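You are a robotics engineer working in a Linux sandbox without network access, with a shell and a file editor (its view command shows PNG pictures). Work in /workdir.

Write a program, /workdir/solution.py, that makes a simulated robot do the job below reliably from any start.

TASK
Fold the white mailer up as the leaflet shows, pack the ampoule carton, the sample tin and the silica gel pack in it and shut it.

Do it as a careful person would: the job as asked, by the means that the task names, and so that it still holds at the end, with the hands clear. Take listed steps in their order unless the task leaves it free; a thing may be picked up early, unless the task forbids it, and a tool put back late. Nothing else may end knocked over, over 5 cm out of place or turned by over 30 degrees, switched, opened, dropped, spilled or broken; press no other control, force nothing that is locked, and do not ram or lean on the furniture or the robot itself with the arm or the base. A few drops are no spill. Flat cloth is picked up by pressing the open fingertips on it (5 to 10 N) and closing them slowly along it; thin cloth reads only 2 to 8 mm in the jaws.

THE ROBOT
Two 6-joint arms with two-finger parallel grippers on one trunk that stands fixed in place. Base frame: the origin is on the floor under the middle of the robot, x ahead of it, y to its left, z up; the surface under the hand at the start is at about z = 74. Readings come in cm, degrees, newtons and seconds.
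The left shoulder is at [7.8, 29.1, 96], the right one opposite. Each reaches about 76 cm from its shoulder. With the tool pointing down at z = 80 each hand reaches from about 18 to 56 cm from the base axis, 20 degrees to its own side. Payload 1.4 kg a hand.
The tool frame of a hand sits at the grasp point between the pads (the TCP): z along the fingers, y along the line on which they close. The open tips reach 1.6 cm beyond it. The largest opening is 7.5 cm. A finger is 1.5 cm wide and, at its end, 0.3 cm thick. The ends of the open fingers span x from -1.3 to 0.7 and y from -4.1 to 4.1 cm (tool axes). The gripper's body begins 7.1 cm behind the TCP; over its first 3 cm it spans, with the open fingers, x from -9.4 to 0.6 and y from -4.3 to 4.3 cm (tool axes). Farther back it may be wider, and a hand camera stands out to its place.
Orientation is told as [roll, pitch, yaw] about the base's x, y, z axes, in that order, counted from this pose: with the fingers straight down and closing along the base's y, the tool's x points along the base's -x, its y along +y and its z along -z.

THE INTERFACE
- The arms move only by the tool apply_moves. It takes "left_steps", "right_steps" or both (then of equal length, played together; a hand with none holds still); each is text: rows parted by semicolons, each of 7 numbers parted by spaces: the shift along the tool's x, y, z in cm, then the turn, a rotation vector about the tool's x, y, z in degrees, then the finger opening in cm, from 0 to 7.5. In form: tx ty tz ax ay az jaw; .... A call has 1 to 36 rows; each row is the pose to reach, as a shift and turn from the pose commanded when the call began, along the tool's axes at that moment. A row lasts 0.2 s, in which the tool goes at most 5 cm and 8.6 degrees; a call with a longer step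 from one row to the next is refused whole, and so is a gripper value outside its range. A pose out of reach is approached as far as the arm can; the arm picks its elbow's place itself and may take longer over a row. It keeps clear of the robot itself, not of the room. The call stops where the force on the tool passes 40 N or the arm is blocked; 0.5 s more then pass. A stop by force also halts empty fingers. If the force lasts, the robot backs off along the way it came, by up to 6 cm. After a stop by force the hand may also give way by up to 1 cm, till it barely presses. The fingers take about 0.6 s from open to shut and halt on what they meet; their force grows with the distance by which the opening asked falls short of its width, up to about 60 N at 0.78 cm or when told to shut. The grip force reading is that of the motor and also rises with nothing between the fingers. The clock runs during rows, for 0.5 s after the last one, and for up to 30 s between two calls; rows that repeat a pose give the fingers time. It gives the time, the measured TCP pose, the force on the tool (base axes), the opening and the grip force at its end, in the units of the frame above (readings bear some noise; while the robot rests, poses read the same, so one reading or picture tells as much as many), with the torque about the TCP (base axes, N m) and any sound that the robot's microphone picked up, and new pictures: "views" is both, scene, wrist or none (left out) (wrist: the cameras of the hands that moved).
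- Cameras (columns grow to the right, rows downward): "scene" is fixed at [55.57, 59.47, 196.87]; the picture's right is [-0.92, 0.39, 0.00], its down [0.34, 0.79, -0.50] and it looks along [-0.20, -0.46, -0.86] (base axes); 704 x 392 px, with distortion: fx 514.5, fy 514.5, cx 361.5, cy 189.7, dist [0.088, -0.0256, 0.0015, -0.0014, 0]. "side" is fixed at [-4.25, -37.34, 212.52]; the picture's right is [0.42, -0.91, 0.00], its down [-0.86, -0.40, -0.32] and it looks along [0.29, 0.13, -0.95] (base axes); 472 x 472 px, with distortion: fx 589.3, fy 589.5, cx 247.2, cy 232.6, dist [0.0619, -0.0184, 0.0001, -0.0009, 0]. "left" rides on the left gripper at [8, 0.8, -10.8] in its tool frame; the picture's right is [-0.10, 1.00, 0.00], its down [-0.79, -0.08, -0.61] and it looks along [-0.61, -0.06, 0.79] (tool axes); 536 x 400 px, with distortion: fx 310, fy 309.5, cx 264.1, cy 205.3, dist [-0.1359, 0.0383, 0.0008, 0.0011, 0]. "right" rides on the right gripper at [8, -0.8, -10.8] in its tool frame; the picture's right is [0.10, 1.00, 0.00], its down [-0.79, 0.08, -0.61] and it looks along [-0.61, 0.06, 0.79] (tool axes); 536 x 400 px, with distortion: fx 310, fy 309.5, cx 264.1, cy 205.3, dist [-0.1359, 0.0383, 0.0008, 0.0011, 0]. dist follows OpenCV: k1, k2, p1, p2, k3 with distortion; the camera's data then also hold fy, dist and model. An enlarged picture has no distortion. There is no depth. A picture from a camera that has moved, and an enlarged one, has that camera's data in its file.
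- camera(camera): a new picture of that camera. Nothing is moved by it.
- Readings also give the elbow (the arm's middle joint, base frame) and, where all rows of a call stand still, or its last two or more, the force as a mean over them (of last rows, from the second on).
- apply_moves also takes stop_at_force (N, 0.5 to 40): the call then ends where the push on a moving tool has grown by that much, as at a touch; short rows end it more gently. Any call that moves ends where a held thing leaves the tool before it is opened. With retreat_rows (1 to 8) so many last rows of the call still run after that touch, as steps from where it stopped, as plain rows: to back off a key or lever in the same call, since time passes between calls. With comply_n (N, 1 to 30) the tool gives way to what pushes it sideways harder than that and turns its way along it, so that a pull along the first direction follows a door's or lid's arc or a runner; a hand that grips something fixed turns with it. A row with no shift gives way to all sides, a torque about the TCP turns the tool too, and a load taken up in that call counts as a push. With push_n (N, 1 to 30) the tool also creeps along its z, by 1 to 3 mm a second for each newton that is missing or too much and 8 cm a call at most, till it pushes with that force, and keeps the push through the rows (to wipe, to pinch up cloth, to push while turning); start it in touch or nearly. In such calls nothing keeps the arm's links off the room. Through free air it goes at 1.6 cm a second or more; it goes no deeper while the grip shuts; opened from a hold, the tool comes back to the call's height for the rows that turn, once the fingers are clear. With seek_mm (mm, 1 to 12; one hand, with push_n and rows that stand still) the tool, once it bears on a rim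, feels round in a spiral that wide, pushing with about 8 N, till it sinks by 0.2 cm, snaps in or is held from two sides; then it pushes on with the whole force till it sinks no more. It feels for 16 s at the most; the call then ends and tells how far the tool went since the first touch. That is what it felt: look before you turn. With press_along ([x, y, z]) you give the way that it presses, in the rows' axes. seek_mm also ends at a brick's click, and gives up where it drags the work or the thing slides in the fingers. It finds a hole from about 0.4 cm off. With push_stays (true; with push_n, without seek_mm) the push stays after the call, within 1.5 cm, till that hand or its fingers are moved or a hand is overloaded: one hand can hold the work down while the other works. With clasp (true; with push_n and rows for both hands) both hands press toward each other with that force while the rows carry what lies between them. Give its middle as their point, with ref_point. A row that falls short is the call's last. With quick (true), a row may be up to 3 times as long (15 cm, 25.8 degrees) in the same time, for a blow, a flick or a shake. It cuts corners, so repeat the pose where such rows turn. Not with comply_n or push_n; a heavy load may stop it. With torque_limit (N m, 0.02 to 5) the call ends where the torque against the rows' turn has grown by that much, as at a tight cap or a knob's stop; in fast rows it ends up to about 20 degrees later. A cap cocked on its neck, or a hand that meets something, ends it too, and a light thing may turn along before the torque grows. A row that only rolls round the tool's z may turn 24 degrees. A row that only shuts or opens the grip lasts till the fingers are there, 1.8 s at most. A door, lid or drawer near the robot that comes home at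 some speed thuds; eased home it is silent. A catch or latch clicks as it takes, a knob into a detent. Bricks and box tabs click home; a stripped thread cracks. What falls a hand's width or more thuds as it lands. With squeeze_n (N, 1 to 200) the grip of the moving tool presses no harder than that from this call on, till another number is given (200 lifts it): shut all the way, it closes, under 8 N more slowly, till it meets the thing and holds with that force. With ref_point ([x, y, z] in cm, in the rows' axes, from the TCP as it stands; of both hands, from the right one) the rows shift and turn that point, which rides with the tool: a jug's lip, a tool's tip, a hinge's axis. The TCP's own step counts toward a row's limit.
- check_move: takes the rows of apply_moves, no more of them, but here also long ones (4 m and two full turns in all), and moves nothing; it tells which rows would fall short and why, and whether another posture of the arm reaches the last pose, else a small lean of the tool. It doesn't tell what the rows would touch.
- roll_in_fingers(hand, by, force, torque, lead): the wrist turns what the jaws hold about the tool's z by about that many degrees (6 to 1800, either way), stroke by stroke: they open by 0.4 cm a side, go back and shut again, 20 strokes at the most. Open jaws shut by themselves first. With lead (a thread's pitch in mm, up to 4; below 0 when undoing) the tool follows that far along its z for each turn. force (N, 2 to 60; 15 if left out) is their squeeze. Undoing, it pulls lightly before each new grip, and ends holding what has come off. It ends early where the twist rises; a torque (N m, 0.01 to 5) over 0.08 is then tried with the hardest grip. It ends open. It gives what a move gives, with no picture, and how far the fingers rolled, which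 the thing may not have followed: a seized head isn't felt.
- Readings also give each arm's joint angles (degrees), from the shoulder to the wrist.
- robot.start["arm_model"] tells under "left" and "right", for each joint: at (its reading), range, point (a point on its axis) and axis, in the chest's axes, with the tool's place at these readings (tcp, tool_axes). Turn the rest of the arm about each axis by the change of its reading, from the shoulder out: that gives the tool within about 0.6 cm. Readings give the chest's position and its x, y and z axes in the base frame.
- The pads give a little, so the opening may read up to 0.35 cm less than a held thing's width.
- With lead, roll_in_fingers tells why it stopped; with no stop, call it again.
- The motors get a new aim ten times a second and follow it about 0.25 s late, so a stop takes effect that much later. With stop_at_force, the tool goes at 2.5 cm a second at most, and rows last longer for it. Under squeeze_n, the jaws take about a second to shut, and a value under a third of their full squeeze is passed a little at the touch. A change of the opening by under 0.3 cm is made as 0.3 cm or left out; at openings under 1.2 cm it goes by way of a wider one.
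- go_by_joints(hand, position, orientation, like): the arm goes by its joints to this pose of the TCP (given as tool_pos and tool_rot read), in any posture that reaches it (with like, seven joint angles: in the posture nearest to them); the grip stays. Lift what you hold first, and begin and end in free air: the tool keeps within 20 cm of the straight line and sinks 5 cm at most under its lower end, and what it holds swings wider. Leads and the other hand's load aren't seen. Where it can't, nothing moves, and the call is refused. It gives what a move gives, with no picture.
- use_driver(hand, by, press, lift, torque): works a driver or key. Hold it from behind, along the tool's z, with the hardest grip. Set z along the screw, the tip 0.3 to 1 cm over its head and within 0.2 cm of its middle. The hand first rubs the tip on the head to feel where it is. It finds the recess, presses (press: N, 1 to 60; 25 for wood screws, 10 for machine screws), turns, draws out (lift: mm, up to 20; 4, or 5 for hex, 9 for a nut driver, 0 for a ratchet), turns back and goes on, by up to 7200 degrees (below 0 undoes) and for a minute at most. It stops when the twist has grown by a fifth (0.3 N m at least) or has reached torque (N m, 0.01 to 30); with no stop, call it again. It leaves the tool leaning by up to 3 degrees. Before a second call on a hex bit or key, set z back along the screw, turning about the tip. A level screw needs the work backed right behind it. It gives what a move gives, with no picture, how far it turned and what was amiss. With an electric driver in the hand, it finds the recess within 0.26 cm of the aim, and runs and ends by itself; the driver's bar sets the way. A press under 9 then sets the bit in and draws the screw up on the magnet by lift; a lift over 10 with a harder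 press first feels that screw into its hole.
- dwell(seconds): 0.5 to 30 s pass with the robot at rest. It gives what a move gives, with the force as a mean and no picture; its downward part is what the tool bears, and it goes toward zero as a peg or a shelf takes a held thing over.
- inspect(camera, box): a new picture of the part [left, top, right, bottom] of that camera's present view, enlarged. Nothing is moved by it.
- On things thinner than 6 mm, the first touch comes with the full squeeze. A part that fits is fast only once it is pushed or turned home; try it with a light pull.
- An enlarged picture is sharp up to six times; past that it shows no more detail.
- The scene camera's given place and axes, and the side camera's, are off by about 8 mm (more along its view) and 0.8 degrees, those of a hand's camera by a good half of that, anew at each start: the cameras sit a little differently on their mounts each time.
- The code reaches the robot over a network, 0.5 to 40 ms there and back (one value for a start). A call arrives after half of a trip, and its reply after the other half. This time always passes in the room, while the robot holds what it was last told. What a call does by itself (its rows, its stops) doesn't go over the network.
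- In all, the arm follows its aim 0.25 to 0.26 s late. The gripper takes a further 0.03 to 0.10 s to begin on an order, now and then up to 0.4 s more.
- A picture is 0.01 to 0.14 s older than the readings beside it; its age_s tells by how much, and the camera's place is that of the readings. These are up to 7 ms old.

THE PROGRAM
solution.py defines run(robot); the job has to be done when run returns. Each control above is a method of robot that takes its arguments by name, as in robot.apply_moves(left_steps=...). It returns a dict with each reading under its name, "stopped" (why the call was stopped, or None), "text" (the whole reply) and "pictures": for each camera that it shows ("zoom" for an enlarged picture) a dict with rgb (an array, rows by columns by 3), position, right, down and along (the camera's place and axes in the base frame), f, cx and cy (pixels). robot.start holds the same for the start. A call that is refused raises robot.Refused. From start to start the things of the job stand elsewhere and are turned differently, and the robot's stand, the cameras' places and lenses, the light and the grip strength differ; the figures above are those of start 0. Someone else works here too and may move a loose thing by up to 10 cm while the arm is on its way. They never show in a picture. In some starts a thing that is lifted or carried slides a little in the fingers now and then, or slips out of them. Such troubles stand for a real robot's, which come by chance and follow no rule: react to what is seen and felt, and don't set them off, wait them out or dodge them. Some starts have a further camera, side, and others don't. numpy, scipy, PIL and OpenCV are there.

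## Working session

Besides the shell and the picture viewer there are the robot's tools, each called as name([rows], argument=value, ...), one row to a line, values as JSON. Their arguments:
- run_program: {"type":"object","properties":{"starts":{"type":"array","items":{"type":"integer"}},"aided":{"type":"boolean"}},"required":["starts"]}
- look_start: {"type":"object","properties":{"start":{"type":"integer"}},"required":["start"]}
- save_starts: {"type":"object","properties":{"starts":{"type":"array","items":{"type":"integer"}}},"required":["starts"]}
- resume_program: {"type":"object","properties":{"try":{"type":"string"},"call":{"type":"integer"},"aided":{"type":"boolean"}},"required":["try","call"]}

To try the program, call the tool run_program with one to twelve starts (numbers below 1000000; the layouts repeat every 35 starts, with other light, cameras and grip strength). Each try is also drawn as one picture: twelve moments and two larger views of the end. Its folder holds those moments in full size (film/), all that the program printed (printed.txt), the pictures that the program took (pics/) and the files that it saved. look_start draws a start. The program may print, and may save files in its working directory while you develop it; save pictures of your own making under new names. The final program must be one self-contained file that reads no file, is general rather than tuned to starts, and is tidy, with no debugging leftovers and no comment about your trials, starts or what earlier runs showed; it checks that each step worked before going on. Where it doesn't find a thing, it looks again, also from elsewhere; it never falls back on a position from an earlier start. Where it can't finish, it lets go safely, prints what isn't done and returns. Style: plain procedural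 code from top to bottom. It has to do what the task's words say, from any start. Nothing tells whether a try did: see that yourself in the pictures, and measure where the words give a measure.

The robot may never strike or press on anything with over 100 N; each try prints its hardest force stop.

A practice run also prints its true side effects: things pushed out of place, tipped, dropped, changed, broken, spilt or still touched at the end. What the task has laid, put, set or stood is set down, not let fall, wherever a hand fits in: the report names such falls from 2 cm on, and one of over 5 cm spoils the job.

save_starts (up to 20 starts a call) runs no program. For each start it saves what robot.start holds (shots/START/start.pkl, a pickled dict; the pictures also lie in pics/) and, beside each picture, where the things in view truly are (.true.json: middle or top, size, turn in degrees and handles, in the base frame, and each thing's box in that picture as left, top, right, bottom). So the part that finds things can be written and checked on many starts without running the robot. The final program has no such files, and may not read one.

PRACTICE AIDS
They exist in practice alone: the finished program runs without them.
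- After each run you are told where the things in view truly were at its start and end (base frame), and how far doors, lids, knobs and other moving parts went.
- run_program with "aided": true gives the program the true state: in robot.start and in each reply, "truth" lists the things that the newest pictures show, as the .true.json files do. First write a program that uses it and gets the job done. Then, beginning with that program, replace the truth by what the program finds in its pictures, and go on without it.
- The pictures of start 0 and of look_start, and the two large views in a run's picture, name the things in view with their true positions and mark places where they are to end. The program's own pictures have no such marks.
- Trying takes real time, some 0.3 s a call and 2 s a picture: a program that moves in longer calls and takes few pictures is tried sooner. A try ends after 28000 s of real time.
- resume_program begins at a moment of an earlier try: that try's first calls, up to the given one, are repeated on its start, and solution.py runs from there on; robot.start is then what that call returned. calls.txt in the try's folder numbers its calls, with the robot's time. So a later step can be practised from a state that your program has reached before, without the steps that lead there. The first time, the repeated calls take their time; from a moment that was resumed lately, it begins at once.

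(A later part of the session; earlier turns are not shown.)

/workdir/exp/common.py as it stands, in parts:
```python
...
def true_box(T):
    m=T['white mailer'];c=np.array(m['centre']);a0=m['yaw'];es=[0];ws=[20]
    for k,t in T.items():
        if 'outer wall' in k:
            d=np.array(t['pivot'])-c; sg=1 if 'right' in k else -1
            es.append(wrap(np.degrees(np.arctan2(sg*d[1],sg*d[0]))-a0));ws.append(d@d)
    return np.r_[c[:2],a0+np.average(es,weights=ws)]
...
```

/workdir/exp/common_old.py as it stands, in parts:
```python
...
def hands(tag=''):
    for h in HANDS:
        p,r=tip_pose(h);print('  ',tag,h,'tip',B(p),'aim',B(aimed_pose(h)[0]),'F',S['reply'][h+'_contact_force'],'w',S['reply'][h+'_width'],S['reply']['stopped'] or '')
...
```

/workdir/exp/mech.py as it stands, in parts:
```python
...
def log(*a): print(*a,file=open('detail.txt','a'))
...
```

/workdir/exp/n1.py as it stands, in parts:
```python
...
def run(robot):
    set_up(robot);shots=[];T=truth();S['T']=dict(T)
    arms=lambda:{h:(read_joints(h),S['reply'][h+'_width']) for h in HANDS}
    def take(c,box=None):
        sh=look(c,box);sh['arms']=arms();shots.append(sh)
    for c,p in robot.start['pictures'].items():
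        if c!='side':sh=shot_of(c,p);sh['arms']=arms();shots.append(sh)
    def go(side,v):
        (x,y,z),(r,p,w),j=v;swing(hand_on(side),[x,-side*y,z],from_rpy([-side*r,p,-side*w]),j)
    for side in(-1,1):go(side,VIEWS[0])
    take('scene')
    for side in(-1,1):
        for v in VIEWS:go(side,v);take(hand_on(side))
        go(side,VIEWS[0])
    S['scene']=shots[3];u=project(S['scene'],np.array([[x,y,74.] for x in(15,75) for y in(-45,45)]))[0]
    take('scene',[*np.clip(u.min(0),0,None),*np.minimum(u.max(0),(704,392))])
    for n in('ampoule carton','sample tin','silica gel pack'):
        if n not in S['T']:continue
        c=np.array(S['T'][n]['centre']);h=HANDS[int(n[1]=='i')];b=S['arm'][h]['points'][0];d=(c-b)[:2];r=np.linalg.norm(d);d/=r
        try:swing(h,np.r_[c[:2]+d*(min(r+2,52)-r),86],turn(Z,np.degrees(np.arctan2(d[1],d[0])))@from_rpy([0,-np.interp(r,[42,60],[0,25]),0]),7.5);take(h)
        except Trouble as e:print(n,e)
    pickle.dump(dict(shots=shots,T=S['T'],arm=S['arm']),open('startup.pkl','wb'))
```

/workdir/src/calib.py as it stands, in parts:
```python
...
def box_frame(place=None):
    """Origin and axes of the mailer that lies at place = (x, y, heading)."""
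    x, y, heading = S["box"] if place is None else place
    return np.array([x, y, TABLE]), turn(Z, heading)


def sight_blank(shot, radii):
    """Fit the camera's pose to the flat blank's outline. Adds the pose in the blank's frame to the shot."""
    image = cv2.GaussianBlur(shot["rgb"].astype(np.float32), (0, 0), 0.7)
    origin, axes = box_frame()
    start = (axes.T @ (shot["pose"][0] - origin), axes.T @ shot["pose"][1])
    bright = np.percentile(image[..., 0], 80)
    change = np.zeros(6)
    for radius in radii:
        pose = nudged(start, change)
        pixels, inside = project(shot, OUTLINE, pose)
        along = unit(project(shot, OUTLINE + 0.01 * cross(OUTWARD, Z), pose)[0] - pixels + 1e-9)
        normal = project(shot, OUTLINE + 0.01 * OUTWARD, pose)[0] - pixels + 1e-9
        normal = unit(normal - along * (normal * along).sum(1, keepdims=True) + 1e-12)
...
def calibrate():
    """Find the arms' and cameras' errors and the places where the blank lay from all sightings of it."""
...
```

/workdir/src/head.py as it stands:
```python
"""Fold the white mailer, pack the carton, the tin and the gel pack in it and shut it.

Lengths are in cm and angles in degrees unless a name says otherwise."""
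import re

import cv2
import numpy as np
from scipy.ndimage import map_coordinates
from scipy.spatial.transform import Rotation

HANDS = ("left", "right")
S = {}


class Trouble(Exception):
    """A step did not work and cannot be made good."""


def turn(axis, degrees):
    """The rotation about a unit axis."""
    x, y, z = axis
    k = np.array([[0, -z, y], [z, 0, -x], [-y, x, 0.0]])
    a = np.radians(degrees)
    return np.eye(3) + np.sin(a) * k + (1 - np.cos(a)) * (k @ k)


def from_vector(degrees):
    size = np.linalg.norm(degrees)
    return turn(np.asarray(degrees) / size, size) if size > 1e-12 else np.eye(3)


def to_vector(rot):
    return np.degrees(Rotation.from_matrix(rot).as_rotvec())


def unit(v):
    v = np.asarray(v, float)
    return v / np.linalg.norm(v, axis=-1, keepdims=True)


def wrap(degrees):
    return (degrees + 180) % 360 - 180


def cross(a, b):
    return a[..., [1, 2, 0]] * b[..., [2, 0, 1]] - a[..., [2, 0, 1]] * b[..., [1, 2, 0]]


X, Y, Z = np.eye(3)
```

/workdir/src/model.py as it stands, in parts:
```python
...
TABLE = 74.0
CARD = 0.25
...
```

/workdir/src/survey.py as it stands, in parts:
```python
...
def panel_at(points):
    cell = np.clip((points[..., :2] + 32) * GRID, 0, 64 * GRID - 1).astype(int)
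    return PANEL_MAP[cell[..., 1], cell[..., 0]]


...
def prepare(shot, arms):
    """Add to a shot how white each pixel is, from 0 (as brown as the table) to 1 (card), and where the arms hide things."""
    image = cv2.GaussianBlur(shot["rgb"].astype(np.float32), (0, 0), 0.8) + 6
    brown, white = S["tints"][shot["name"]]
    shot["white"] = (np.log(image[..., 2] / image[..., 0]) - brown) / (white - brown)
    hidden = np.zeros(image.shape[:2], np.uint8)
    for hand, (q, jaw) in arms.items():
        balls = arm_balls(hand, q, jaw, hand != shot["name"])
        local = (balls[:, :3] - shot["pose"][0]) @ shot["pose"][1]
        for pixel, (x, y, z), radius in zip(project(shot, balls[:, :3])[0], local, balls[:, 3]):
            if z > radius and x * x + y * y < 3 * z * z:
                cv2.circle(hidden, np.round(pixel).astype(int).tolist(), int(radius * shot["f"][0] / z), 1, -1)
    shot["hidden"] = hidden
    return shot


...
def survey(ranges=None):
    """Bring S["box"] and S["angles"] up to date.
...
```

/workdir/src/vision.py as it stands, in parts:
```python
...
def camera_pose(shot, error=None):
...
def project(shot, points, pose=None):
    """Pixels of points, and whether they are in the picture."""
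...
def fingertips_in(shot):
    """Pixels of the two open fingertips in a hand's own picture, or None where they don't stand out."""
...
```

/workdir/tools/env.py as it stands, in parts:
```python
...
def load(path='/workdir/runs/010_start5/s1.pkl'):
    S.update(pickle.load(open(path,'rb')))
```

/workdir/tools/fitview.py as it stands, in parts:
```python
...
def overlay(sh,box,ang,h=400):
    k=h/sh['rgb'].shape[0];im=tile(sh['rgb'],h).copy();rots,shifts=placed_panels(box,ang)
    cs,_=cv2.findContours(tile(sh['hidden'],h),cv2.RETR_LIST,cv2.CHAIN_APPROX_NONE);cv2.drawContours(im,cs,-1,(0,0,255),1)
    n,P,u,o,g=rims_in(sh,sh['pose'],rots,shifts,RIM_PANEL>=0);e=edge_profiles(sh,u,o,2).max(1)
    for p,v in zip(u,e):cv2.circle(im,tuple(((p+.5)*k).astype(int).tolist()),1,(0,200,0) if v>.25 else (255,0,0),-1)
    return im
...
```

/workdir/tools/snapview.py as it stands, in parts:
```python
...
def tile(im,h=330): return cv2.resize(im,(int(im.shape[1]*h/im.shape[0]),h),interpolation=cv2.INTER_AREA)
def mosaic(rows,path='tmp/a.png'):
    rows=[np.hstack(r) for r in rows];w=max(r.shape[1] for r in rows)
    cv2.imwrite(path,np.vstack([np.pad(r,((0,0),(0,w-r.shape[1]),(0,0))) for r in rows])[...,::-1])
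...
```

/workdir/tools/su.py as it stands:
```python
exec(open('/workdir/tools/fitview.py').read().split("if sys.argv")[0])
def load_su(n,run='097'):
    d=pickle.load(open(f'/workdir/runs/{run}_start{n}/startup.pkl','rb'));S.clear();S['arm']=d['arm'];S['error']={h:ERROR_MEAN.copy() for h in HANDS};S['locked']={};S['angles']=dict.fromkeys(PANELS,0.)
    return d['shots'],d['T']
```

View /workdir/tmp/a.png

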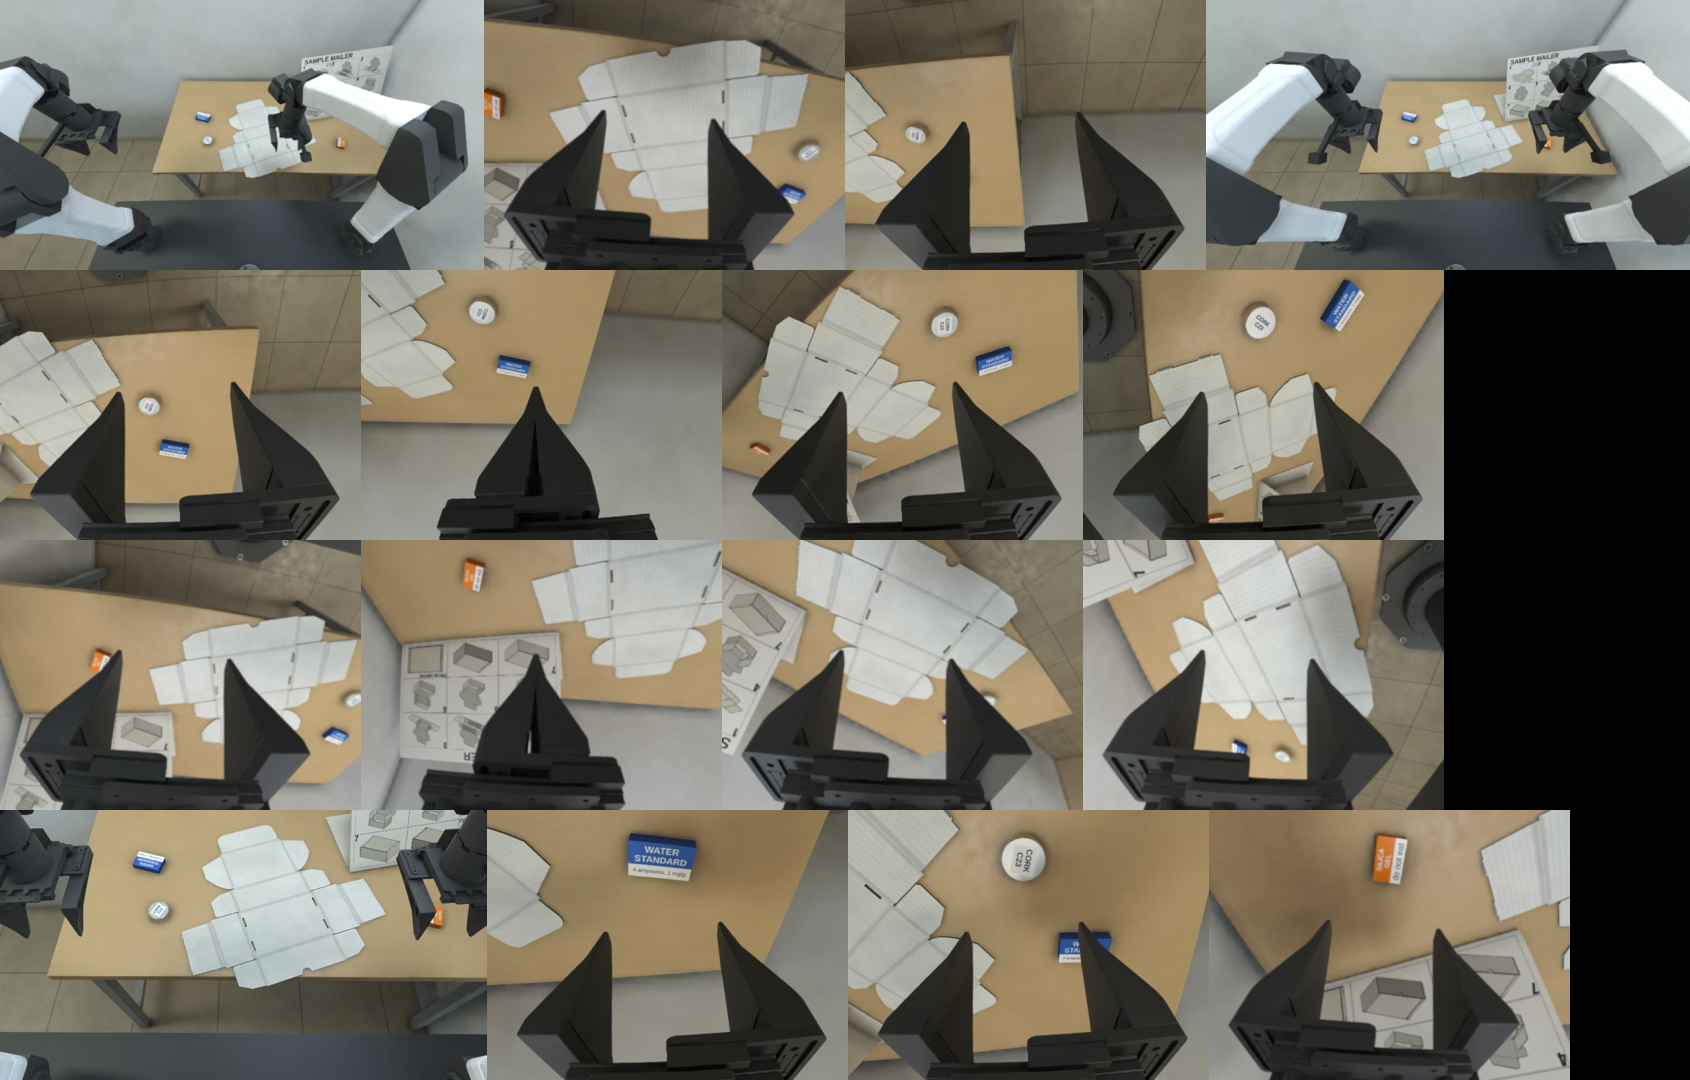

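```bash
cd /workdir; cat > tmp/s2.py <<'E'
exec(open('/workdir/tools/su.py').read())
CELL=.25
CELLS=np.stack(np.meshgrid(np.arange(10,90,CELL),np.arange(-65,65,CELL),indexing='ij'),-1)
def from_above(shot,image,height=0):
    pixels,inside=project(shot,np.dstack([CELLS,np.full(CELLS.shape[:2],TABLE+height)]));pixels=pixels.astype('f4')
    v=cv2.remap(image,pixels,None,cv2.INTER_LINEAR);v[~inside|(cv2.remap(shot['hidden'],pixels,None,cv2.INTER_NEAREST)>0)]=np.nan
    return v
for n in (8,4,10,13,20,25,6,9):
    shots,T=load_su(n);S['tints']={c:(0,1) for c in('scene',*HANDS)}
    work=(CELLS[...,0]>30)&(CELLS[...,0]<60)&(np.abs(CELLS[...,1])<35)
    out=[]
    for sh in shots[:13]:
        prepare(sh,sh['arms']);t=from_above(sh,sh['white'])[work];b=from_above(sh,sh['rgb'][...,0].astype('f4'))[work];ok=np.isfinite(t)
        t,b=t[ok],b[ok];br=b>.6*np.percentile(b,75);q=np.percentile(t[br],15);tab=br&(t<q+.12)
        out.append('%s %.2f %3d'%(sh['name'][0],np.median(t[tab]),np.median(b[tab])))
    print(n,' | '.join(out))
E
python3 tmp/s2.py
```

```text
8 s -0.35 174 | r -0.42 159 | l -0.42 165 | s -0.35 183 | l -0.45 180 | l -0.46 165 | l -0.46 165 | l -0.45 164 | r -0.41 184 | r -0.40 167 | r -0.41 180 | r -0.41 194 | s -0.35 184
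4 s -0.39 158 | r -0.61 161 | l -0.55 167 | s -0.39 157 | l -0.54 161 | l -0.55 165 | l -0.53 168 | l -0.53 184 | r -0.59 151 | r -0.60 168 | r -0.59 167 | r -0.60 166 | s -0.38 158
10 s -0.55 177 | r -0.56 187 | l -0.51 194 | s -0.54 177 | l -0.49 196 | l -0.50 190 | l -0.51 179 | l -0.50 173 | r -0.56 181 | r -0.56 181 | r -0.55 177 | r -0.55 196 | s -0.54 181
13 s -0.51 160 | r -0.54 153 | l -0.51 164 | s -0.49 157 | l -0.51 173 | l -0.52 161 | l -0.52 155 | l -0.51 163 | r -0.54 153 | r -0.55 135 | r -0.53 144 | r -0.53 152 | s -0.50 158
20 s -0.51 187 | r -0.44 164 | l -0.51 160 | s -0.50 200 | l -0.51 166 | l -0.51 165 | l -0.51 176 | l -0.51 168 | r -0.44 171 | r -0.43 169 | r -0.43 165 | r -0.44 167 | s -0.50 200
25 s -0.42 152 | r -0.45 152 | l -0.47 162 | s -0.41 153 | l -0.46 174 | l -0.48 159 | l -0.48 156 | l -0.47 145 | r -0.44 157 | r -0.47 153 | r -0.41 155 | r -0.44 156 | s -0.41 155
6 s -0.46 161 | r -0.42 146 | l -0.35 140 | s -0.44 176 | l -0.34 152 | l -0.35 139 | l -0.35 136 | l -0.34 139 | r -0.41 150 | r -0.41 149 | r -0.42 164 | r -0.41 158 | s -0.44 183
9 s -0.55 132 | r -0.49 149 | l -0.55 144 | s -0.56 142 | l -0.55 141 | l -0.55 142 | l -0.55 132 | l -0.55 152 | r -0.47 149 | r -0.48 145 | r -0.48 147 | r -0.47 139 | s -0.56 143
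```

```bash
cd /workdir; cat > src/table.py <<'E'
# ---------------------------------------------------------------- what lies on the table
CELL = 0.5
CORNER = np.array([10.0, -66.0])
CELLS = CORNER + CELL * np.dstack(np.mgrid[:160, :264])
MIDDLE = (np.abs(CELLS - (45, 0)) < (15, 35)).all(2)


def from_above(shot, image, points):
    """The image's values at points on or over the table; NaN where the shot does not show them."""
    pixels, inside = project(shot, points)
    pixels = pixels.astype(np.float32)
    values = cv2.remap(image, pixels, None, cv2.INTER_LINEAR)
    values[~inside | (cv2.remap(shot["hidden"], pixels, None, cv2.INTER_NEAREST) > 0)] = np.nan
    return values


def at_height(points, height):
    return np.concatenate([points, np.full((*points.shape[:-1], 1), TABLE + height)], -1)


def table_tone(shot):
    """The tint and the brightness that the bare table has in a shot."""
    tint, light = (from_above(shot, shot[key], at_height(CELLS, 0))[MIDDLE] for key in ("tint", "light"))
    bright = light > 0.6 * np.nanpercentile(light, 75)
    bare = bright & (tint < np.percentile(tint[bright], 15) + 0.12)
    return np.median(tint[bare]), np.median(light[bare])


def blank_mask(heading, margin=0):
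    """The flat blank's cells around the middle of its base."""
    points = CELL * np.dstack(np.mgrid[-72:73, -72:73]) @ turn(Z, heading)[:2, :2]
    mask = cv2.morphologyEx((panel_at(points) >= 0).astype(np.uint8), cv2.MORPH_CLOSE, np.ones((3, 3)))
    return grown(mask, margin)


def grown(mask, margin):
    return CELL * cv2.distanceTransform((mask == 0).astype(np.uint8), cv2.DIST_L2, 5) <= margin


def blank_scores(shot, headings):
    """How well the flat blank fits a shot, for each heading and each cell."""
    white = np.nan_to_num(1 - 2 * np.clip(np.abs(from_above(shot, shot["white"], at_height(CELLS, CARD)) - 1), 0, 1))
    return np.array([cv2.filter2D(white, -1, (2.5 * blank_mask(heading) - 1.5 * blank_mask(heading, 3)).astype(np.float32),
                                  borderType=cv2.BORDER_CONSTANT) for heading in headings])


def best_place(scores, headings):
    k, i, j = np.unravel_index(scores.argmax(), scores.shape)
    return np.r_[CELLS[i, j], headings[k]]


def find_blank(shots):
    """Roughly where the flat blank lies, however it is turned."""
    headings, total = np.arange(-180, 180, 6), 0
    for shot in shots:
        total = total + maximum_filter(blank_scores(shot, headings), (3, 13, 13), mode=("wrap", "nearest", "nearest"))
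    return best_place(uniform_filter(total, (3, 9, 9), mode=("wrap", "nearest", "nearest")), headings)
E
python3 - <<'E'
import re
p='/workdir/src/head.py';s=open(p).read();s=s.replace("from scipy.ndimage import map_coordinates","from scipy.ndimage import map_coordinates, maximum_filter, uniform_filter");open(p,'w').write(s)
p='/workdir/src/survey.py';s=open(p).read()
s=s.replace('''    brown, white = S["tints"][shot["name"]]
    shot["white"] = (np.log(image[..., 2] / image[..., 0]) - brown) / (white - brown)
''','''    shot["tint"], shot["light"] = np.log(image[..., 2] / image[..., 0]), image[..., 0].copy()
    brown, white = S["tints"][shot["name"]]
    shot["white"] = (shot["tint"] - brown) / (white - brown)
''');open(p,'w').write(s)
E
echo "head model arm vision calib touch survey table fold lid steps" > src/ORDER
cat >> tools/su.py <<'E'
def tints(shots):
    S['tints']={c:(0,1) for c in('scene',*HANDS)}
    t={c:np.median([table_tone(prepare(s,s['arms']))[0] for s in shots if s['name']==c]) for c in S['tints']};S['tints']={c:(v,v+.42) for c,v in t.items()}
    for s in shots:prepare(s,s['arms'])
E
cat > tmp/s3.py <<'E'
exec(open('/workdir/tools/su.py').read())
for n in (8,4,10,13,20,25,6,9):
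    shots,T=load_su(n);shots=shots[3:12];tints(shots);t=time.time();b=find_blank(shots);tb=true_box(T)
    print(n,b,b-tb,round(time.time()-t,1))
    H=b[2]+np.arange(-12,13,2)
    for s in shots:
        sc=blank_scores(s,H);sc[:,np.abs(CELLS-b[:2]).max(2)>8]=-1e9;print('   ',s['name'],best_place(sc,H)-tb,int(sc.max()),end='')
    print()
E
python3 tmp/s3.py
```

```text
8 [ 42.5  -8.5 -72. ] [-0.1   0.3  -0.84] 6.8
    scene [ 1.9  -0.7  -0.84] 6222    left [-3.1   0.8  -2.84] 3140    left [-4.1   2.3  -4.84] 2817    left [-1.6   0.8  -2.84] 4960    left [-2.1   1.3  -2.84] 2833    right [ 0.4  -0.7  -4.84] 3966    right [ 1.4   0.3  -2.84] 4896    right [-0.6   0.3  -4.84] 5378    right [-0.1   0.3  -2.84] 4081
4 [ 28.5  13.  -96. ] [-2.5  -1.    2.27] 5.5
    scene [-1.   -0.5   0.27] 5810    left [-2.5   1.    2.27] 4613    left [-2.5   2.5  -1.73] 2464    left [-2.    2.    2.27] 3719    left [-1.    1.5   2.27] 3349    right [-4.5  -2.5   6.27] 3154    right [-4.5  -4.    4.27] 1126    right [-2.   -3.    2.27] 4063    right [-4.   -6.    6.27] 2448
10 [ 46. -13. 138.] [-0.7  -0.6  -0.24] 5.0
    scene [-2.7  -1.1  -0.24] 5530    left [ 1.3  -0.1  -0.24] 3063    left [ 1.8   0.4  -0.24] 1761    left [ 1.3  -1.1  -0.24] 3659    left [  7.3   -4.6  -12.24] 2159    right [-3.2   0.4   3.76] 4613    right [-4.2  -1.6   5.76] 3443    right [-1.2  -1.6   3.76] 4135    right [-2.7  -1.1   3.76] 3386
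13 [ 54.5  -1.5 132. ] [-1.4   0.2  -0.15] 5.3
    scene [-0.4  -0.3  -0.15] 6680    left [-0.9   0.2   3.85] 2977    left [-0.9  -0.3   1.85] 3930    left [-2.4   1.2   1.85] 5500    left [-1.4   1.2   1.85] 3383    right [-2.9   0.7   1.85] 3913    right [-3.9  -0.3   3.85] 4086    right [-2.4  -0.8   1.85] 4726    right [-2.4  -0.8   1.85] 4200
20 [ 38.5  -0.5 150. ] [2.5  1.2  1.58] 6.3
    scene [ 1.5  -1.3  -0.42] 3863    left [ 0.    0.7  -0.42] 3323    left [1.   0.7  1.58] 1505    left [ 1.   -0.8  -0.42] 4331    left [ 1.   -0.3  -2.42] 2789    right [ 3.    1.2  -2.42] 3724    right [ 6.5   2.2  -4.42] 2578    right [ 3.5   4.2  -4.42] 4151    right [1.   1.7  1.58] 2881
25 [ 47.5 -21.5  24. ] [ 0.6  -0.3   0.29] 5.3
    scene [-1.4   0.7   0.29] 6112    left [3.6  4.7  8.29] 3082    left [3.1  1.7  4.29] 2324    left [2.1  1.2  2.29] 4834    left [ 1.6  -0.3   0.29] 2639    right [-0.4  -1.8   0.29] 5090    right [ 0.1  -2.3   0.29] 4527    right [ 1.1  -1.3   0.29] 4954    right [ 2.1  -0.3   0.29] 4230
6 [  32.5    6.  -162. ] [-0.7  -0.2  -3.05] 5.4
    scene [0.3  2.8  0.95] 3699    left [-2.7  -0.2  -1.05] 3908    left [-2.7  -0.2   0.95] 1792    left [-2.7   1.3   0.95] 4565    left [-2.2   1.8   0.95] 3289    right [-2.2  -2.7  -1.05] 4264    right [-0.7  -1.2  -5.05] 1961    right [-0.7  -2.7  -1.05] 4588    right [ 0.8  -1.7  -3.05] 4170
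9 [  37.5   11.  -102. ] [ 1.   -0.2  -0.61] 5.2
    scene [ 0.   -0.2  -0.61] 6486    left [-1.    0.3  -0.61] 4086    left [-0.5   1.3  -2.61] 3915    left [ 0.5   0.3  -2.61] 4828    left [ 1.    0.3  -0.61] 3610    right [ 2.   -0.7  -2.61] 3498    right [ 3.   -0.2  -2.61] 2798    right [ 1.5   0.3  -2.61] 4967    right [ 1.    0.8  -0.61] 2560
```

```bash
cd /workdir; python3 - <<'E'
p='/workdir/src/calib.py';s=open(p).read()
s=s.replace('''def sight_blank(shot, radii):
    """Fit the camera's pose to the flat blank's outline. Adds the pose in the blank's frame to the shot."""''','''def sight_blank(shot, radii, place=None):
    """Fit the camera's pose to the outline of the flat blank, which seems to lie at place.

    Adds the pose in the blank's frame to the shot."""''').replace("    origin, axes = box_frame()\n    start = (axes.T","    origin, axes = box_frame(place)\n    start = (axes.T")
open(p,'w').write(s)
E
cat >> src/table.py <<'E'


def sight_anew(shot):
    """Sight the blank in a shot whose camera may still be several cm and degrees off."""
    headings = S["box"][2] + np.arange(-10, 11, 2)
    scores = blank_scores(shot, headings)
    scores[:, np.abs(CELLS - S["box"][:2]).max(2) > 7] = -np.inf
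    return sight_blank(shot, [15, 12, 8, 5, 3, 3, 3], best_place(scores, headings))
E
cat >> tools/su.py <<'E'
def started(n,first=3):
    allshots,T=load_su(n);shots=allshots[first:12];tints(allshots);S['box']=find_blank(shots);S['lays']=[S['box'].copy()];S['sightings']=[]
    for s in shots:
        if s['name'] in HANDS and s['jaw']>7:s['tips']=fingertips_in(s)
        if sight_anew(s):S['sightings'].append(s)
    calibrate()
    for s in allshots:s['pose']=camera_pose(s);prepare(s,s['arms'])
    return allshots,T
E
cat > tmp/s3.py <<'E'
exec(open('/workdir/tools/su.py').read())
for n in (8,4,10,13,20,25,6,9):
    shots,T=started(n);print(n,S['box']-true_box(T),[('%s%.1f%s'%(s['name'][0],s['misfit'],'t'*(s.get('tips') is not None)) if 'misfit' in s else '-') for s in shots[3:12]])
    pickle.dump((dict(S),shots,T),open(f'tmp/su{n}.pkl','wb'))
E
time python3 tmp/s3.py
```

```text
8 [ 0.14 -0.52 -0.3 ] ['s0.2', 'l10.7t', 'l0.6', 'l0.5t', 'l0.4t', 'r0.6t', 'r0.7', 'r0.3t', 'r0.9t']
4 [ 0.42  0.03 -0.16] ['s0.2', 'l0.7t', 'l0.5', 'l0.4t', 'l0.6t', 'r0.7t', 'r0.9', 'r0.4t', 'r0.8t']
10 [-0.25 -0.84 -0.33] ['s0.3', 'l7.1t', 'l0.8', 'l0.4t', 'l0.5t', 'r0.6t', 'r1.0', 'r0.3t', 'r0.6t']
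13 [ 0.21 -0.71  0.14] ['s0.2', 'l0.6t', 'l0.7', 'l0.7t', 'l0.7t', 'r0.4t', 'r0.5', 'r0.4t', 'r0.7t']
20 [-0.6  -0.61 -0.38] ['s0.2', 'l0.7t', 'l0.9', 'l0.4t', 'l0.8t', 'r0.6t', 'r0.7', 'r0.6t', 'r0.7t']
25 [-0.7  -0.13  0.08] ['s0.1', 'l0.6', 'l0.7', 'l0.6t', 'l0.6t', 'r0.7t', 'r0.7', 'r0.6t', 'r0.7t']
6 [0.88 0.05 0.44] ['s0.3', 'l0.4t', 'l0.5', 'l0.5t', 'l9.0t', 'r0.6t', 'r1.2', 'r0.6t', 'r0.7t']
9 [ 0.26  0.04 -0.02] ['s0.1', 'l0.7t', 'l0.9', 'l0.4t', 'l0.8t', 'r0.7t', 'r1.0', 'r0.4t', 'r0.7t']
real	1m10.648s
user	1m9.668s
sys	0m1.003s
```

```bash
cd /workdir; cat >> tools/su.py <<'E'
def cached(n):
    s,shots,T=pickle.load(open(f'/workdir/tmp/su{n}.pkl','rb'));S.clear();S.update(s);return shots,T
def topview(im,k=1.6): return cv2.resize(im[::-1,::-1],None,fx=k,fy=k,interpolation=cv2.INTER_NEAREST)
E
cat > tmp/s4.py <<'E'
exec(open('/workdir/tools/su.py').read())
rows=[]
for n in (8,4,10,13,20,25,6,9):
    shots,T=cached(n);shots=shots[3:12];yes=0;tot=0;rgb=[]
    for s in shots:
        w=from_above(s,s['white'],at_height(CELLS,0));l=from_above(s,s['light'],at_height(CELLS,0))/table_tone(s)[1]
        bare=(np.abs(w+.1)<.45)&(l>.7);yes=yes+bare;tot=tot+np.isfinite(w)
    fr=yes/np.maximum(tot,1);im=np.dstack([(yes>0)*120+fr*135,fr*255,(tot==0)*255]).astype('u1')
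    rows.append(topview(im,1.6))
mosaic([rows[:4],rows[4:]])
E
python3 tmp/s4.py
```

```text
(no output)
```

View /workdir/tmp/a.png

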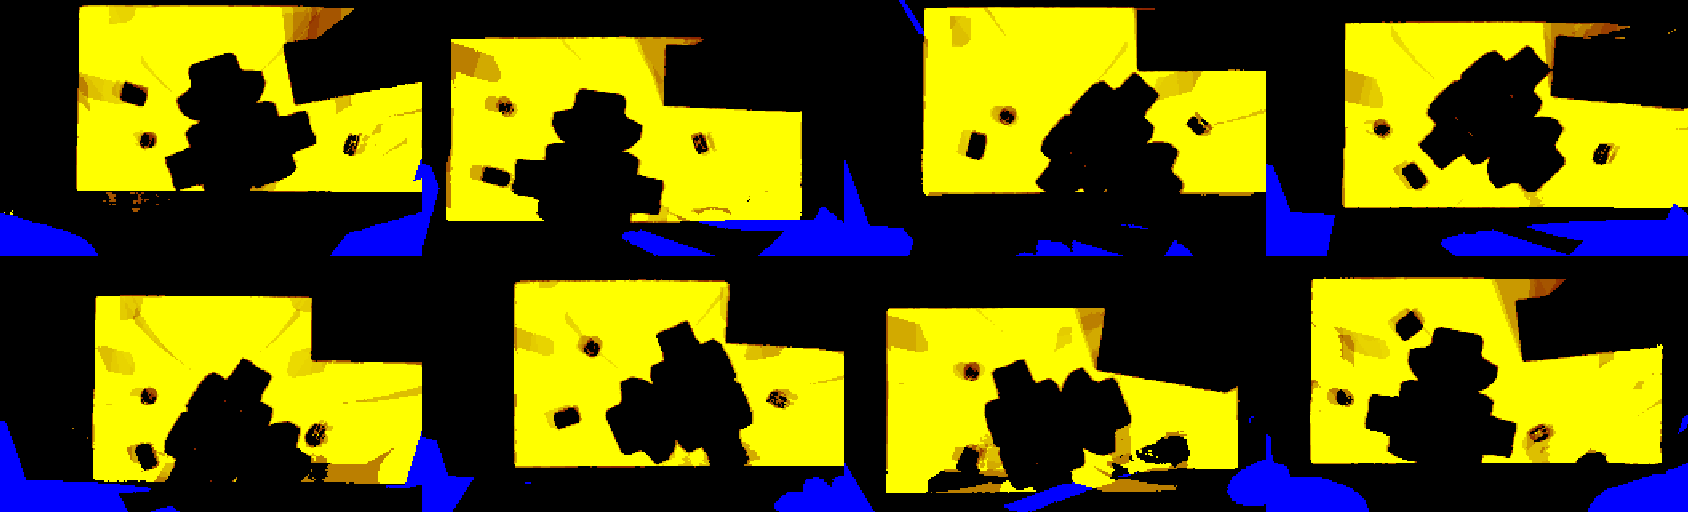

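```bash
cd /workdir; cat >> src/table.py <<'E'


def map_table(shots):
    """Find the table's edges and what stands in the way of the blank and the hands."""
    brown = lit = 0
    for shot in shots:
        white, light = (from_above(shot, shot[key], at_height(CELLS, 0)) for key in ("white", "light"))
        light /= table_tone(shot)[1]
        brown = brown + ((white < 0.3) & (light > 0.3))
        lit = lit + ((np.abs(white + 0.1) < 0.45) & (light > 0.7))
    lit = cv2.morphologyEx((lit > 0).astype(np.uint8), cv2.MORPH_OPEN, np.ones((4, 4)))
    rows, columns = np.nonzero(lit.sum(1) * CELL > 15)[0], np.nonzero(lit.sum(0) * CELL > 12)[0]
    S["edges"] = CELLS[[rows[0], rows[-1]], [columns[0], columns[-1]]]
    covered = (brown == 0) & ~drawn(blank_mask(S["box"][2], 1), S["box"]) & on_table(CELLS, 0)
    covered = cv2.morphologyEx(covered.astype(np.uint8), cv2.MORPH_OPEN, np.ones((15, 15)))
    beyond = (CELLS[..., 0] > S["edges"][1, 0] + 1) | (CELLS[..., 1] < S["edges"][0, 1] - 3)
    S["room"] = distance_to((covered > 0) | beyond)


def on_table(points, margin):
    return ((points >= S["edges"][0] + margin) & (points <= S["edges"][1] - margin)).all(-1)


def drawn(mask, place):
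    """The table's cells that a mask covers when its middle is at place."""
    offset = (place[:2] - CORNER) / CELL - np.array(mask.shape) // 2
    return cv2.warpAffine(mask.astype(np.uint8), np.array([[1, 0, offset[1]], [0, 1, offset[0]]]), CELLS.shape[1::-1]) > 0


def value_at(cells, points):
    i, j = np.moveaxis(np.clip((points[..., :2] - CORNER) / CELL + 0.5, 0, np.array(cells.shape) - 1).astype(int), -1, 0)
    return cells[i, j]


# The things to pack: length, width, and between which values of whiteness their own colour lies.
THINGS = {"carton": (7.0, 4.2, 2.0, 20), "gel pack": (5.0, 3.2, -20, -1.2), "tin": (4.6, 4.6, 0.5, 1.7)}
THICK = 1.7


def outside_of(name, place, points):
    """How far points lie outside the footprint of a thing."""
    local = (points[..., :2] - place[:2]) @ turn(Z, place[2])[:2, :2]
    if name == "tin":
        return np.linalg.norm(local, axis=-1) - THINGS[name][0] / 2
    over = np.abs(local) - np.array(THINGS[name][:2]) / 2
    return np.linalg.norm(over.clip(0), axis=-1) + over.max(-1).clip(None, 0)


def match_thing(name, shots, cells, headings):
    """The place among cells at which a thing's colour and footprint fit the shots best, and how well (up to 1)."""
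    solid = own = seen = 0
    for shot in shots:
        foot, top = (from_above(shot, shot["white"], at_height(cells, height)) for height in (0, THICK))
        shown = np.isfinite(foot + top)
        solid = solid + (np.minimum(np.abs(foot + 0.1), np.abs(top + 0.1)) > 0.45)
        own = own + shown * (top > THINGS[name][2]) * (top < THINGS[name][3])
        seen = seen + shown
    solid, own = (np.float32(count / np.maximum(seen, 1)) for count in (solid, own))
    cell = cells[1, 0, 0] - cells[0, 0, 0]
    around = cell * np.dstack(np.mgrid[-int(5.5 / cell):int(5.5 / cell) + 1, -int(5.5 / cell):int(5.5 / cell) + 1])

    def mean(values, mask):
        return cv2.filter2D(values, -1, np.float32(mask / mask.sum()), borderType=cv2.BORDER_CONSTANT)

    scores = []
    for heading in headings:
        out = outside_of(name, (0, 0, heading), around)
        contrast = mean(solid, out < 0) - mean(np.where(seen > 0, solid, np.float32(0.5)), (out > 0) & (out < 1.2))
        scores.append(contrast * np.minimum(mean(own, out < 0) / (0.6 if name == "tin" else 0.2), 1))
    scores = np.array(scores) * on_table(cells, 0)
    for other, place in S["things"].items():
        if other != name:
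            scores *= outside_of(other, place, cells) > 1
    k, i, j = np.unravel_index(scores.argmax(), scores.shape)
    return np.r_[cells[i, j], headings[k]], scores.max()


def find_thing(name, shots):
    """Bring a thing's place in S["things"] up to date. Gives whether the shots show it."""
    place, _ = match_thing(name, shots, CELLS, np.arange(0, 1 if name == "tin" else 180, 15))
    near = place[:2] + 0.1 * np.dstack(np.mgrid[-70:71, -70:71])
    place, fit = match_thing(name, shots, near, place[2] + (np.zeros(1) if name == "tin" else np.arange(-21, 22, 1.5)))
    S["fit_"] = fit
    if fit > 0.45:
        S["things"][name] = place
    return fit > 0.45
E
python3 - <<'E'
p='/workdir/src/table.py';s=open(p).read()
s=s.replace('''    return grown(mask, margin)


def grown(mask, margin):
    return CELL * cv2.distanceTransform((mask == 0).astype(np.uint8), cv2.DIST_L2, 5) <= margin
''','''    return distance_to(mask) <= margin


def distance_to(mask):
    return CELL * cv2.distanceTransform((mask == 0).astype(np.uint8), cv2.DIST_L2, 5)
''');open(p,'w').write(s)
E
cat > tmp/s4.py <<'E'
exec(open('/workdir/tools/su.py').read())
rows=[];TN={'carton':'ampoule carton','tin':'sample tin','gel pack':'silica gel pack'}
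for n in (8,4,10,13,20,25,6,9):
    shots,T=cached(n);map_table(shots[3:12]);S['things']={};off=S['box']-true_box(T);o=[]
    for name in THINGS:
        t=np.r_[T[TN[name]]['centre'][:2],T[TN[name]]['yaw']]+off
        for sh in (shots[3:12],shots[13:][list(TN).index(name):][:1],shots[3:4]):
            if not sh:continue
            old=dict(S['things']);ok=find_thing(name,sh);e=S['things'].get(name,t*np.nan)-t;e[2]=(e[2]+90)%180-90 if name!='tin' else 0;o.append('%s %.2f'%(e.round(1),S['fit_']))
            if name in old:S['things']=old
        o.append('\n   ')
    print(n,S['edges'].ravel(),'\n   ',*o)
    im=np.dstack([on_table(CELLS,0)*255,(S['room']>0)*160,drawn(blank_mask(S['box'][2]),S['box'])*255]).astype('u1')
    for k,p in S['things'].items():im[outside_of(k,p,CELLS)<0]=(0,0,255)
    rows.append(topview(im,1.6));pickle.dump((dict(S),shots,T),open(f'tmp/su{n}.pkl','wb'))
mosaic([rows[:4],rows[4:]])
E
time python3 tmp/s4.py
```

```text
8 [ 30.5 -66.   88.5  42.5] 
    [0.1 0.  1.3] 0.82 [ 0.1 -0.2 -0.2] 0.94 [0.2 0.  1.3] 0.74 
    [-0.2 -0.3  0.3] 0.69 [ 0.1 -0.2  0.3] 0.71 [-0.2 -0.3  0.3] 0.18 
    [0.4 0.  0. ] 0.77 [ 0.3 -0.1  0. ] 0.86 [0.5 0.1 0. ] 0.92 
   
4 [ 21.  -52.   78.5  58.5] 
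    [-0.   0.3 -0.8] 0.79 [0.4 0.3 2.2] 0.86 [-0.   0.5 -0.8] 0.78 
    [ 0.1 -0.   0.2] 0.72 [0.2 0.1 0.2] 0.75 [-0.  -0.   1.7] 0.65 
    [0.2 0.3 0. ] 0.61 [0.2 0.3 0. ] 0.44 [-0.  -0.2  0. ] 0.82 
   
10 [ 30.  -66.   88.   41.5] 
    [-0.   0.1 -1.2] 0.84 [ 0.2 -0.2  0.3] 0.87 [0.1 0.2 0.3] 0.83 
    [-0.2 -0.2 -1.2] 0.72 [-0.2  0.   1.8] 0.69 [-0.3  0.1  1.8] 0.67 
    [0.2 0.  0. ] 0.64 [ 3.7 -1.3  0. ] 0.90 [ 0.1 -0.4  0. ] 0.84 
   
13 [ 25.5 -66.   83.5  42. ] 
    [-0.2  0.   0.4] 0.84 [-0.   0.   0.4] 0.86 [-0.3  0.1  0.4] 0.82 
    [-0.1  0.  -0.6] 0.68 [0.2 0.  0.9] 0.76 [0.3 0.2 6.9] 0.59 
    [0.1 0.1 0. ] 0.78 [0.1 0.  0. ] 0.95 [-0.1 -0.2  0. ] 0.90 
   
20 [ 19.5 -66.   77.5  37. ] 
    [-0.   0.2 -0.6] 0.82 [ 0.1 -0.1  3.9] 0.85 [-0.   0.2 -0.6] -0.00 
    [-0.3 -0.1  0.9] 0.67 [-0.4 -0.3 -2.1] 0.67 [-0.7  0.1  0.9] 0.61 
    [ 0.4 -0.2  0. ] 0.76 [ 0.2 -0.2  0. ] 0.95 [  3.  -24.2   0. ] 0.54 
   
25 [ 24.5 -66.   82.5  37.5] 
    [-0.1  0.1  1.4] 0.82 [ 0.  -0.1  1.4] 0.86 [-0.1  0.1  1.4] 0.81 
    [ 0.2 -0.1  0.9] 0.64 [ 0.   0.  -0.6] 0.74 [ 0.3 -0.2  0.9] 0.69 
    [0.2 0.2 0. ] 0.62 [ 0.4 -0.5  0. ] 0.72 [-0.1  0.   0. ] 0.90 
   
6 [ 17.  -56.5  74.   53. ] 
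    [0.3 0.3 0.1] 0.59 [0.  0.2 0.1] 0.64 [ 0.5  0.3 -2.9] 0.64 
    [ 0.2 -0.   1.6] 0.69 [ 0.3 -0.2  0.1] 0.60 [ 0.2 -0.   1.6] -0.00 
    [0.3 0.3 0. ] 0.65 [-1.1  0.4  0. ] 0.66 [ 0.3 -0.1  0. ] 0.76 
   
9 [ 25.5 -57.   83.5  52.5] 
    [ 0.1 -0.   2. ] 0.73 [-0.1 -0.2  0.5] 0.89 [ 0.  -0.2  3.5] 0.65 
    [-0.3 -0.1 -0.5] 0.62 [-0.2 -0.2 -0.5] 0.66 [-0.1 -0.2  1. ] 0.68 
    [0.3 0.5 0. ] 0.73 [ 0.1 -0.   0. ] 0.94 [ -9.4 -50.7   0. ] 0.46 
   
real	0m30.622s
user	0m29.759s
sys	0m0.843s
```

View /workdir/tmp/a.png

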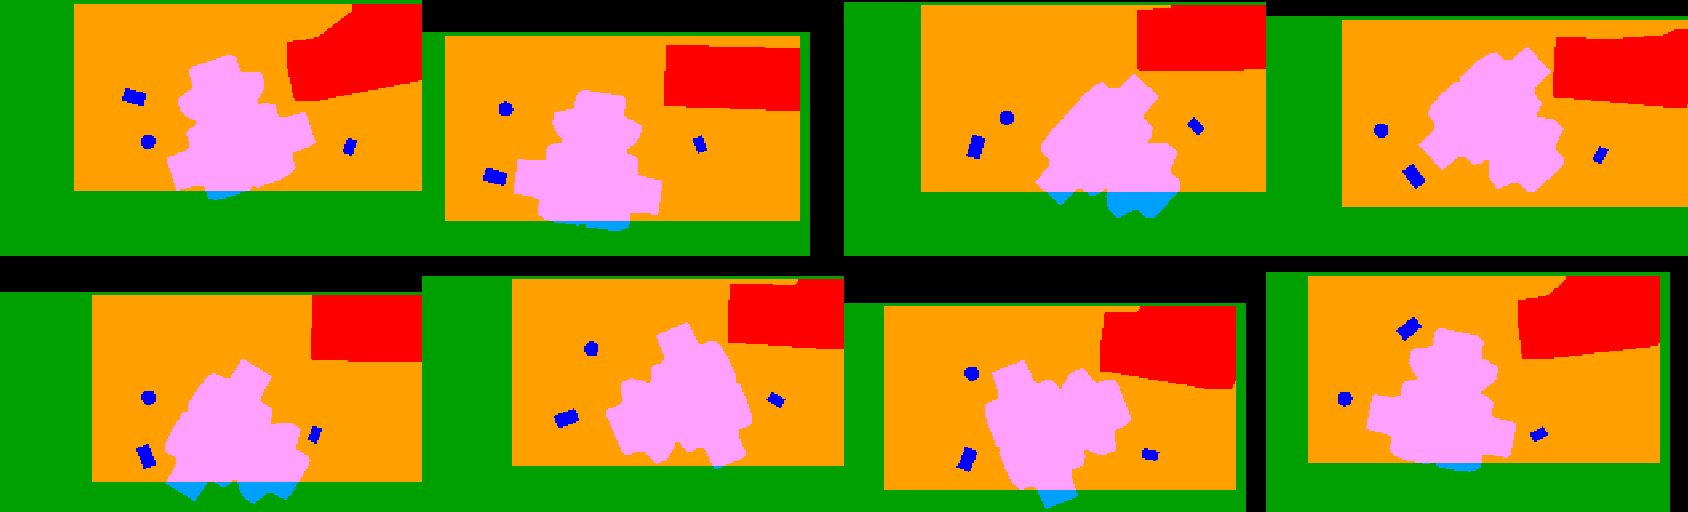

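```bash
cd /workdir; cat > tmp/s5.py <<'E'
exec(open('/workdir/tools/su.py').read())
rows=[[],[]]
for n in (10,4,6,25,20):
    shots,T=cached(n);s=shots[14];rows[0].append(tile(s['rgb'],250));w=np.clip(s['white']*85+128,0,255).astype('u1');im=np.dstack([w,w,w]);im[s['hidden']>0,2]=0;rows[1].append(tile(im,250));print(T['sample tin']['centre'])
mosaic(rows)
E
python3 tmp/s5.py; grep -i -n "moved\|someone" runs/097_start10/*.txt | head
```

```text
[53.2, 15.8, 74.8]
[55.2, 39.4, 74.8]
[52.0, 25.6, 74.8]
[61.3, 12.8, 74.8]
[45.9, 20.2, 74.8]
```

View /workdir/tmp/a.png

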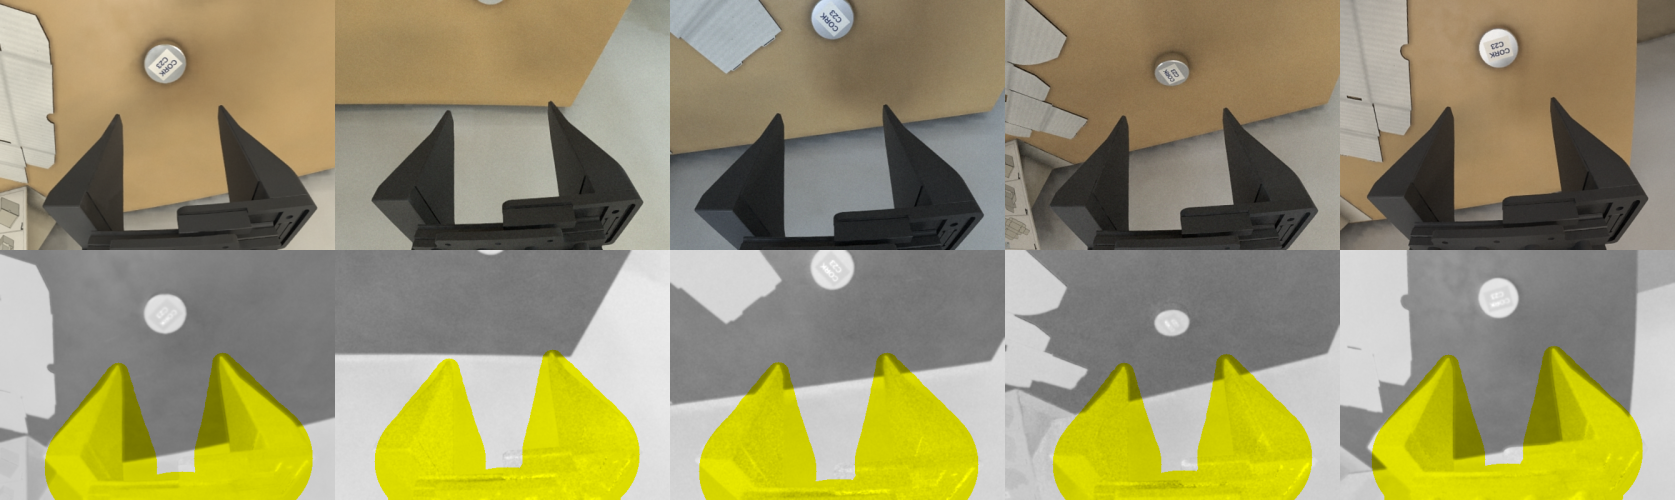

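```bash
cd /workdir; ls runs/097_start10 runs/097_start10/pics | head -60; python3 - <<'E'
import json,glob
for f in sorted(glob.glob('/workdir/runs/097_start10/**/*.json',recursive=True)):
    d=json.load(open(f))
    if 'things' in d:print(f[-30:],[(t['centre']) for t in d['things'] if 'tin' in t['name']])
E
tail -8 runs/097_start10/calls.txt | cut -c1-200
```

```text
runs/097_start10:
calls.txt
film
film.png
pics
printed.txt
solution.py
startup.pkl

runs/097_start10/pics:
000_left.json
000_left.png
000_right.json
000_right.png
000_scene.json
000_scene.png
000_side.json
000_side.png
003_scene.json
003_scene.png
005_left.json
005_left.png
007_left.json
007_left.png
009_left.json
009_left.png
012_left.json
012_left.png
015_right.json
015_right.png
018_right.json
018_right.png
020_right.json
020_right.png
022_right.json
022_right.png
025_zoom.json
025_zoom.png
027_left.json
027_left.png
029_left.json
029_left.png
032_right.json
032_right.png
21 20.5 s apply_moves
22 20.6 s inspect
23 22.5 s apply_moves
24 22.5 s camera
25 24.0 s apply_moves
26 24.0 s camera
27 26.2 s apply_moves
28 26.2 s camera
```

```bash
cd /workdir; cat > tmp/s5.py <<'E'
exec(open('/workdir/tools/su.py').read())
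shots,T=cached(10);print(T['sample tin'],T['ampoule carton'])
for i,s in enumerate(shots):
    S['things']={};p,f=match_thing('tin',[s],np.array([55,15])+.2*np.dstack(np.mgrid[-50:50,-50:50]),np.zeros(1));print(i,s['name'],p,round(f,2),s['pose'][0])
E
python3 tmp/s5.py
```

```text
{'name': 'sample tin', 'centre': [53.2, 15.8, 74.8], 'size': [4.6, 4.6, 1.7], 'yaw': -66.0, 'tilt': 0, 'foot_top_z': [74.0, 75.7]} {'name': 'ampoule carton', 'centre': [44.2, 25.3, 74.8], 'size': [7.0, 4.2, 1.7], 'yaw': -15.0, 'tilt': 0, 'foot_top_z': [74.0, 75.7]}
0 scene [53.  14.6  0. ] 0.84 [ 60.19  63.36 145.5 ]
1 right [53.4 15.4  0. ] 0.53 [ 24.89 -19.52 105.78]
2 left [45.  5.  0.] -0.0 [ 18.97   5.27 106.25]
3 scene [53.  14.6  0. ] 0.84 [ 60.19  63.36 145.5 ]
4 left [45.8 23.4  0. ] 0.18 [ 19.42  27.98 113.08]
5 left [53.4 15.   0. ] 0.72 [ 23.88  28.79 109.49]
6 left [53. 15.  0.] 0.71 [ 24.94  22.33 107.59]
7 left [53.2 14.8  0. ] 0.73 [ 31.61  27.79 102.77]
8 right [53.  15.2  0. ] 0.52 [ 17.9  -28.64 112.16]
9 right [45.  5.  0.] -0.0 [ 23.11 -29.48 109.03]
10 right [46.4 23.   0. ] 0.29 [ 22.95 -22.59 107.01]
11 right [53.6 16.   0. ] 0.45 [ 29.54 -28.55 102.66]
12 scene [53.  14.6  0. ] 0.79 [ 60.19  63.36 145.5 ]
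13 left [46.  23.4  0. ] 0.25 [37.69 26.18 98.86]
14 left [56.6 13.8  0. ] 0.92 [45.47 18.15 97.2 ]
15 right [45.  5.  0.] -0.0 [ 42.34 -41.68  97.7 ]
```

```bash
cd /workdir; cat > tmp/s5.py <<'E'
exec(open('/workdir/tools/su.py').read())
shots,T=cached(10);mosaic([[overlay(shots[i],S['box'],S['angles']) for i in (7,13,14)]])
E
python3 tmp/s5.py
```

```text
(no output)
```

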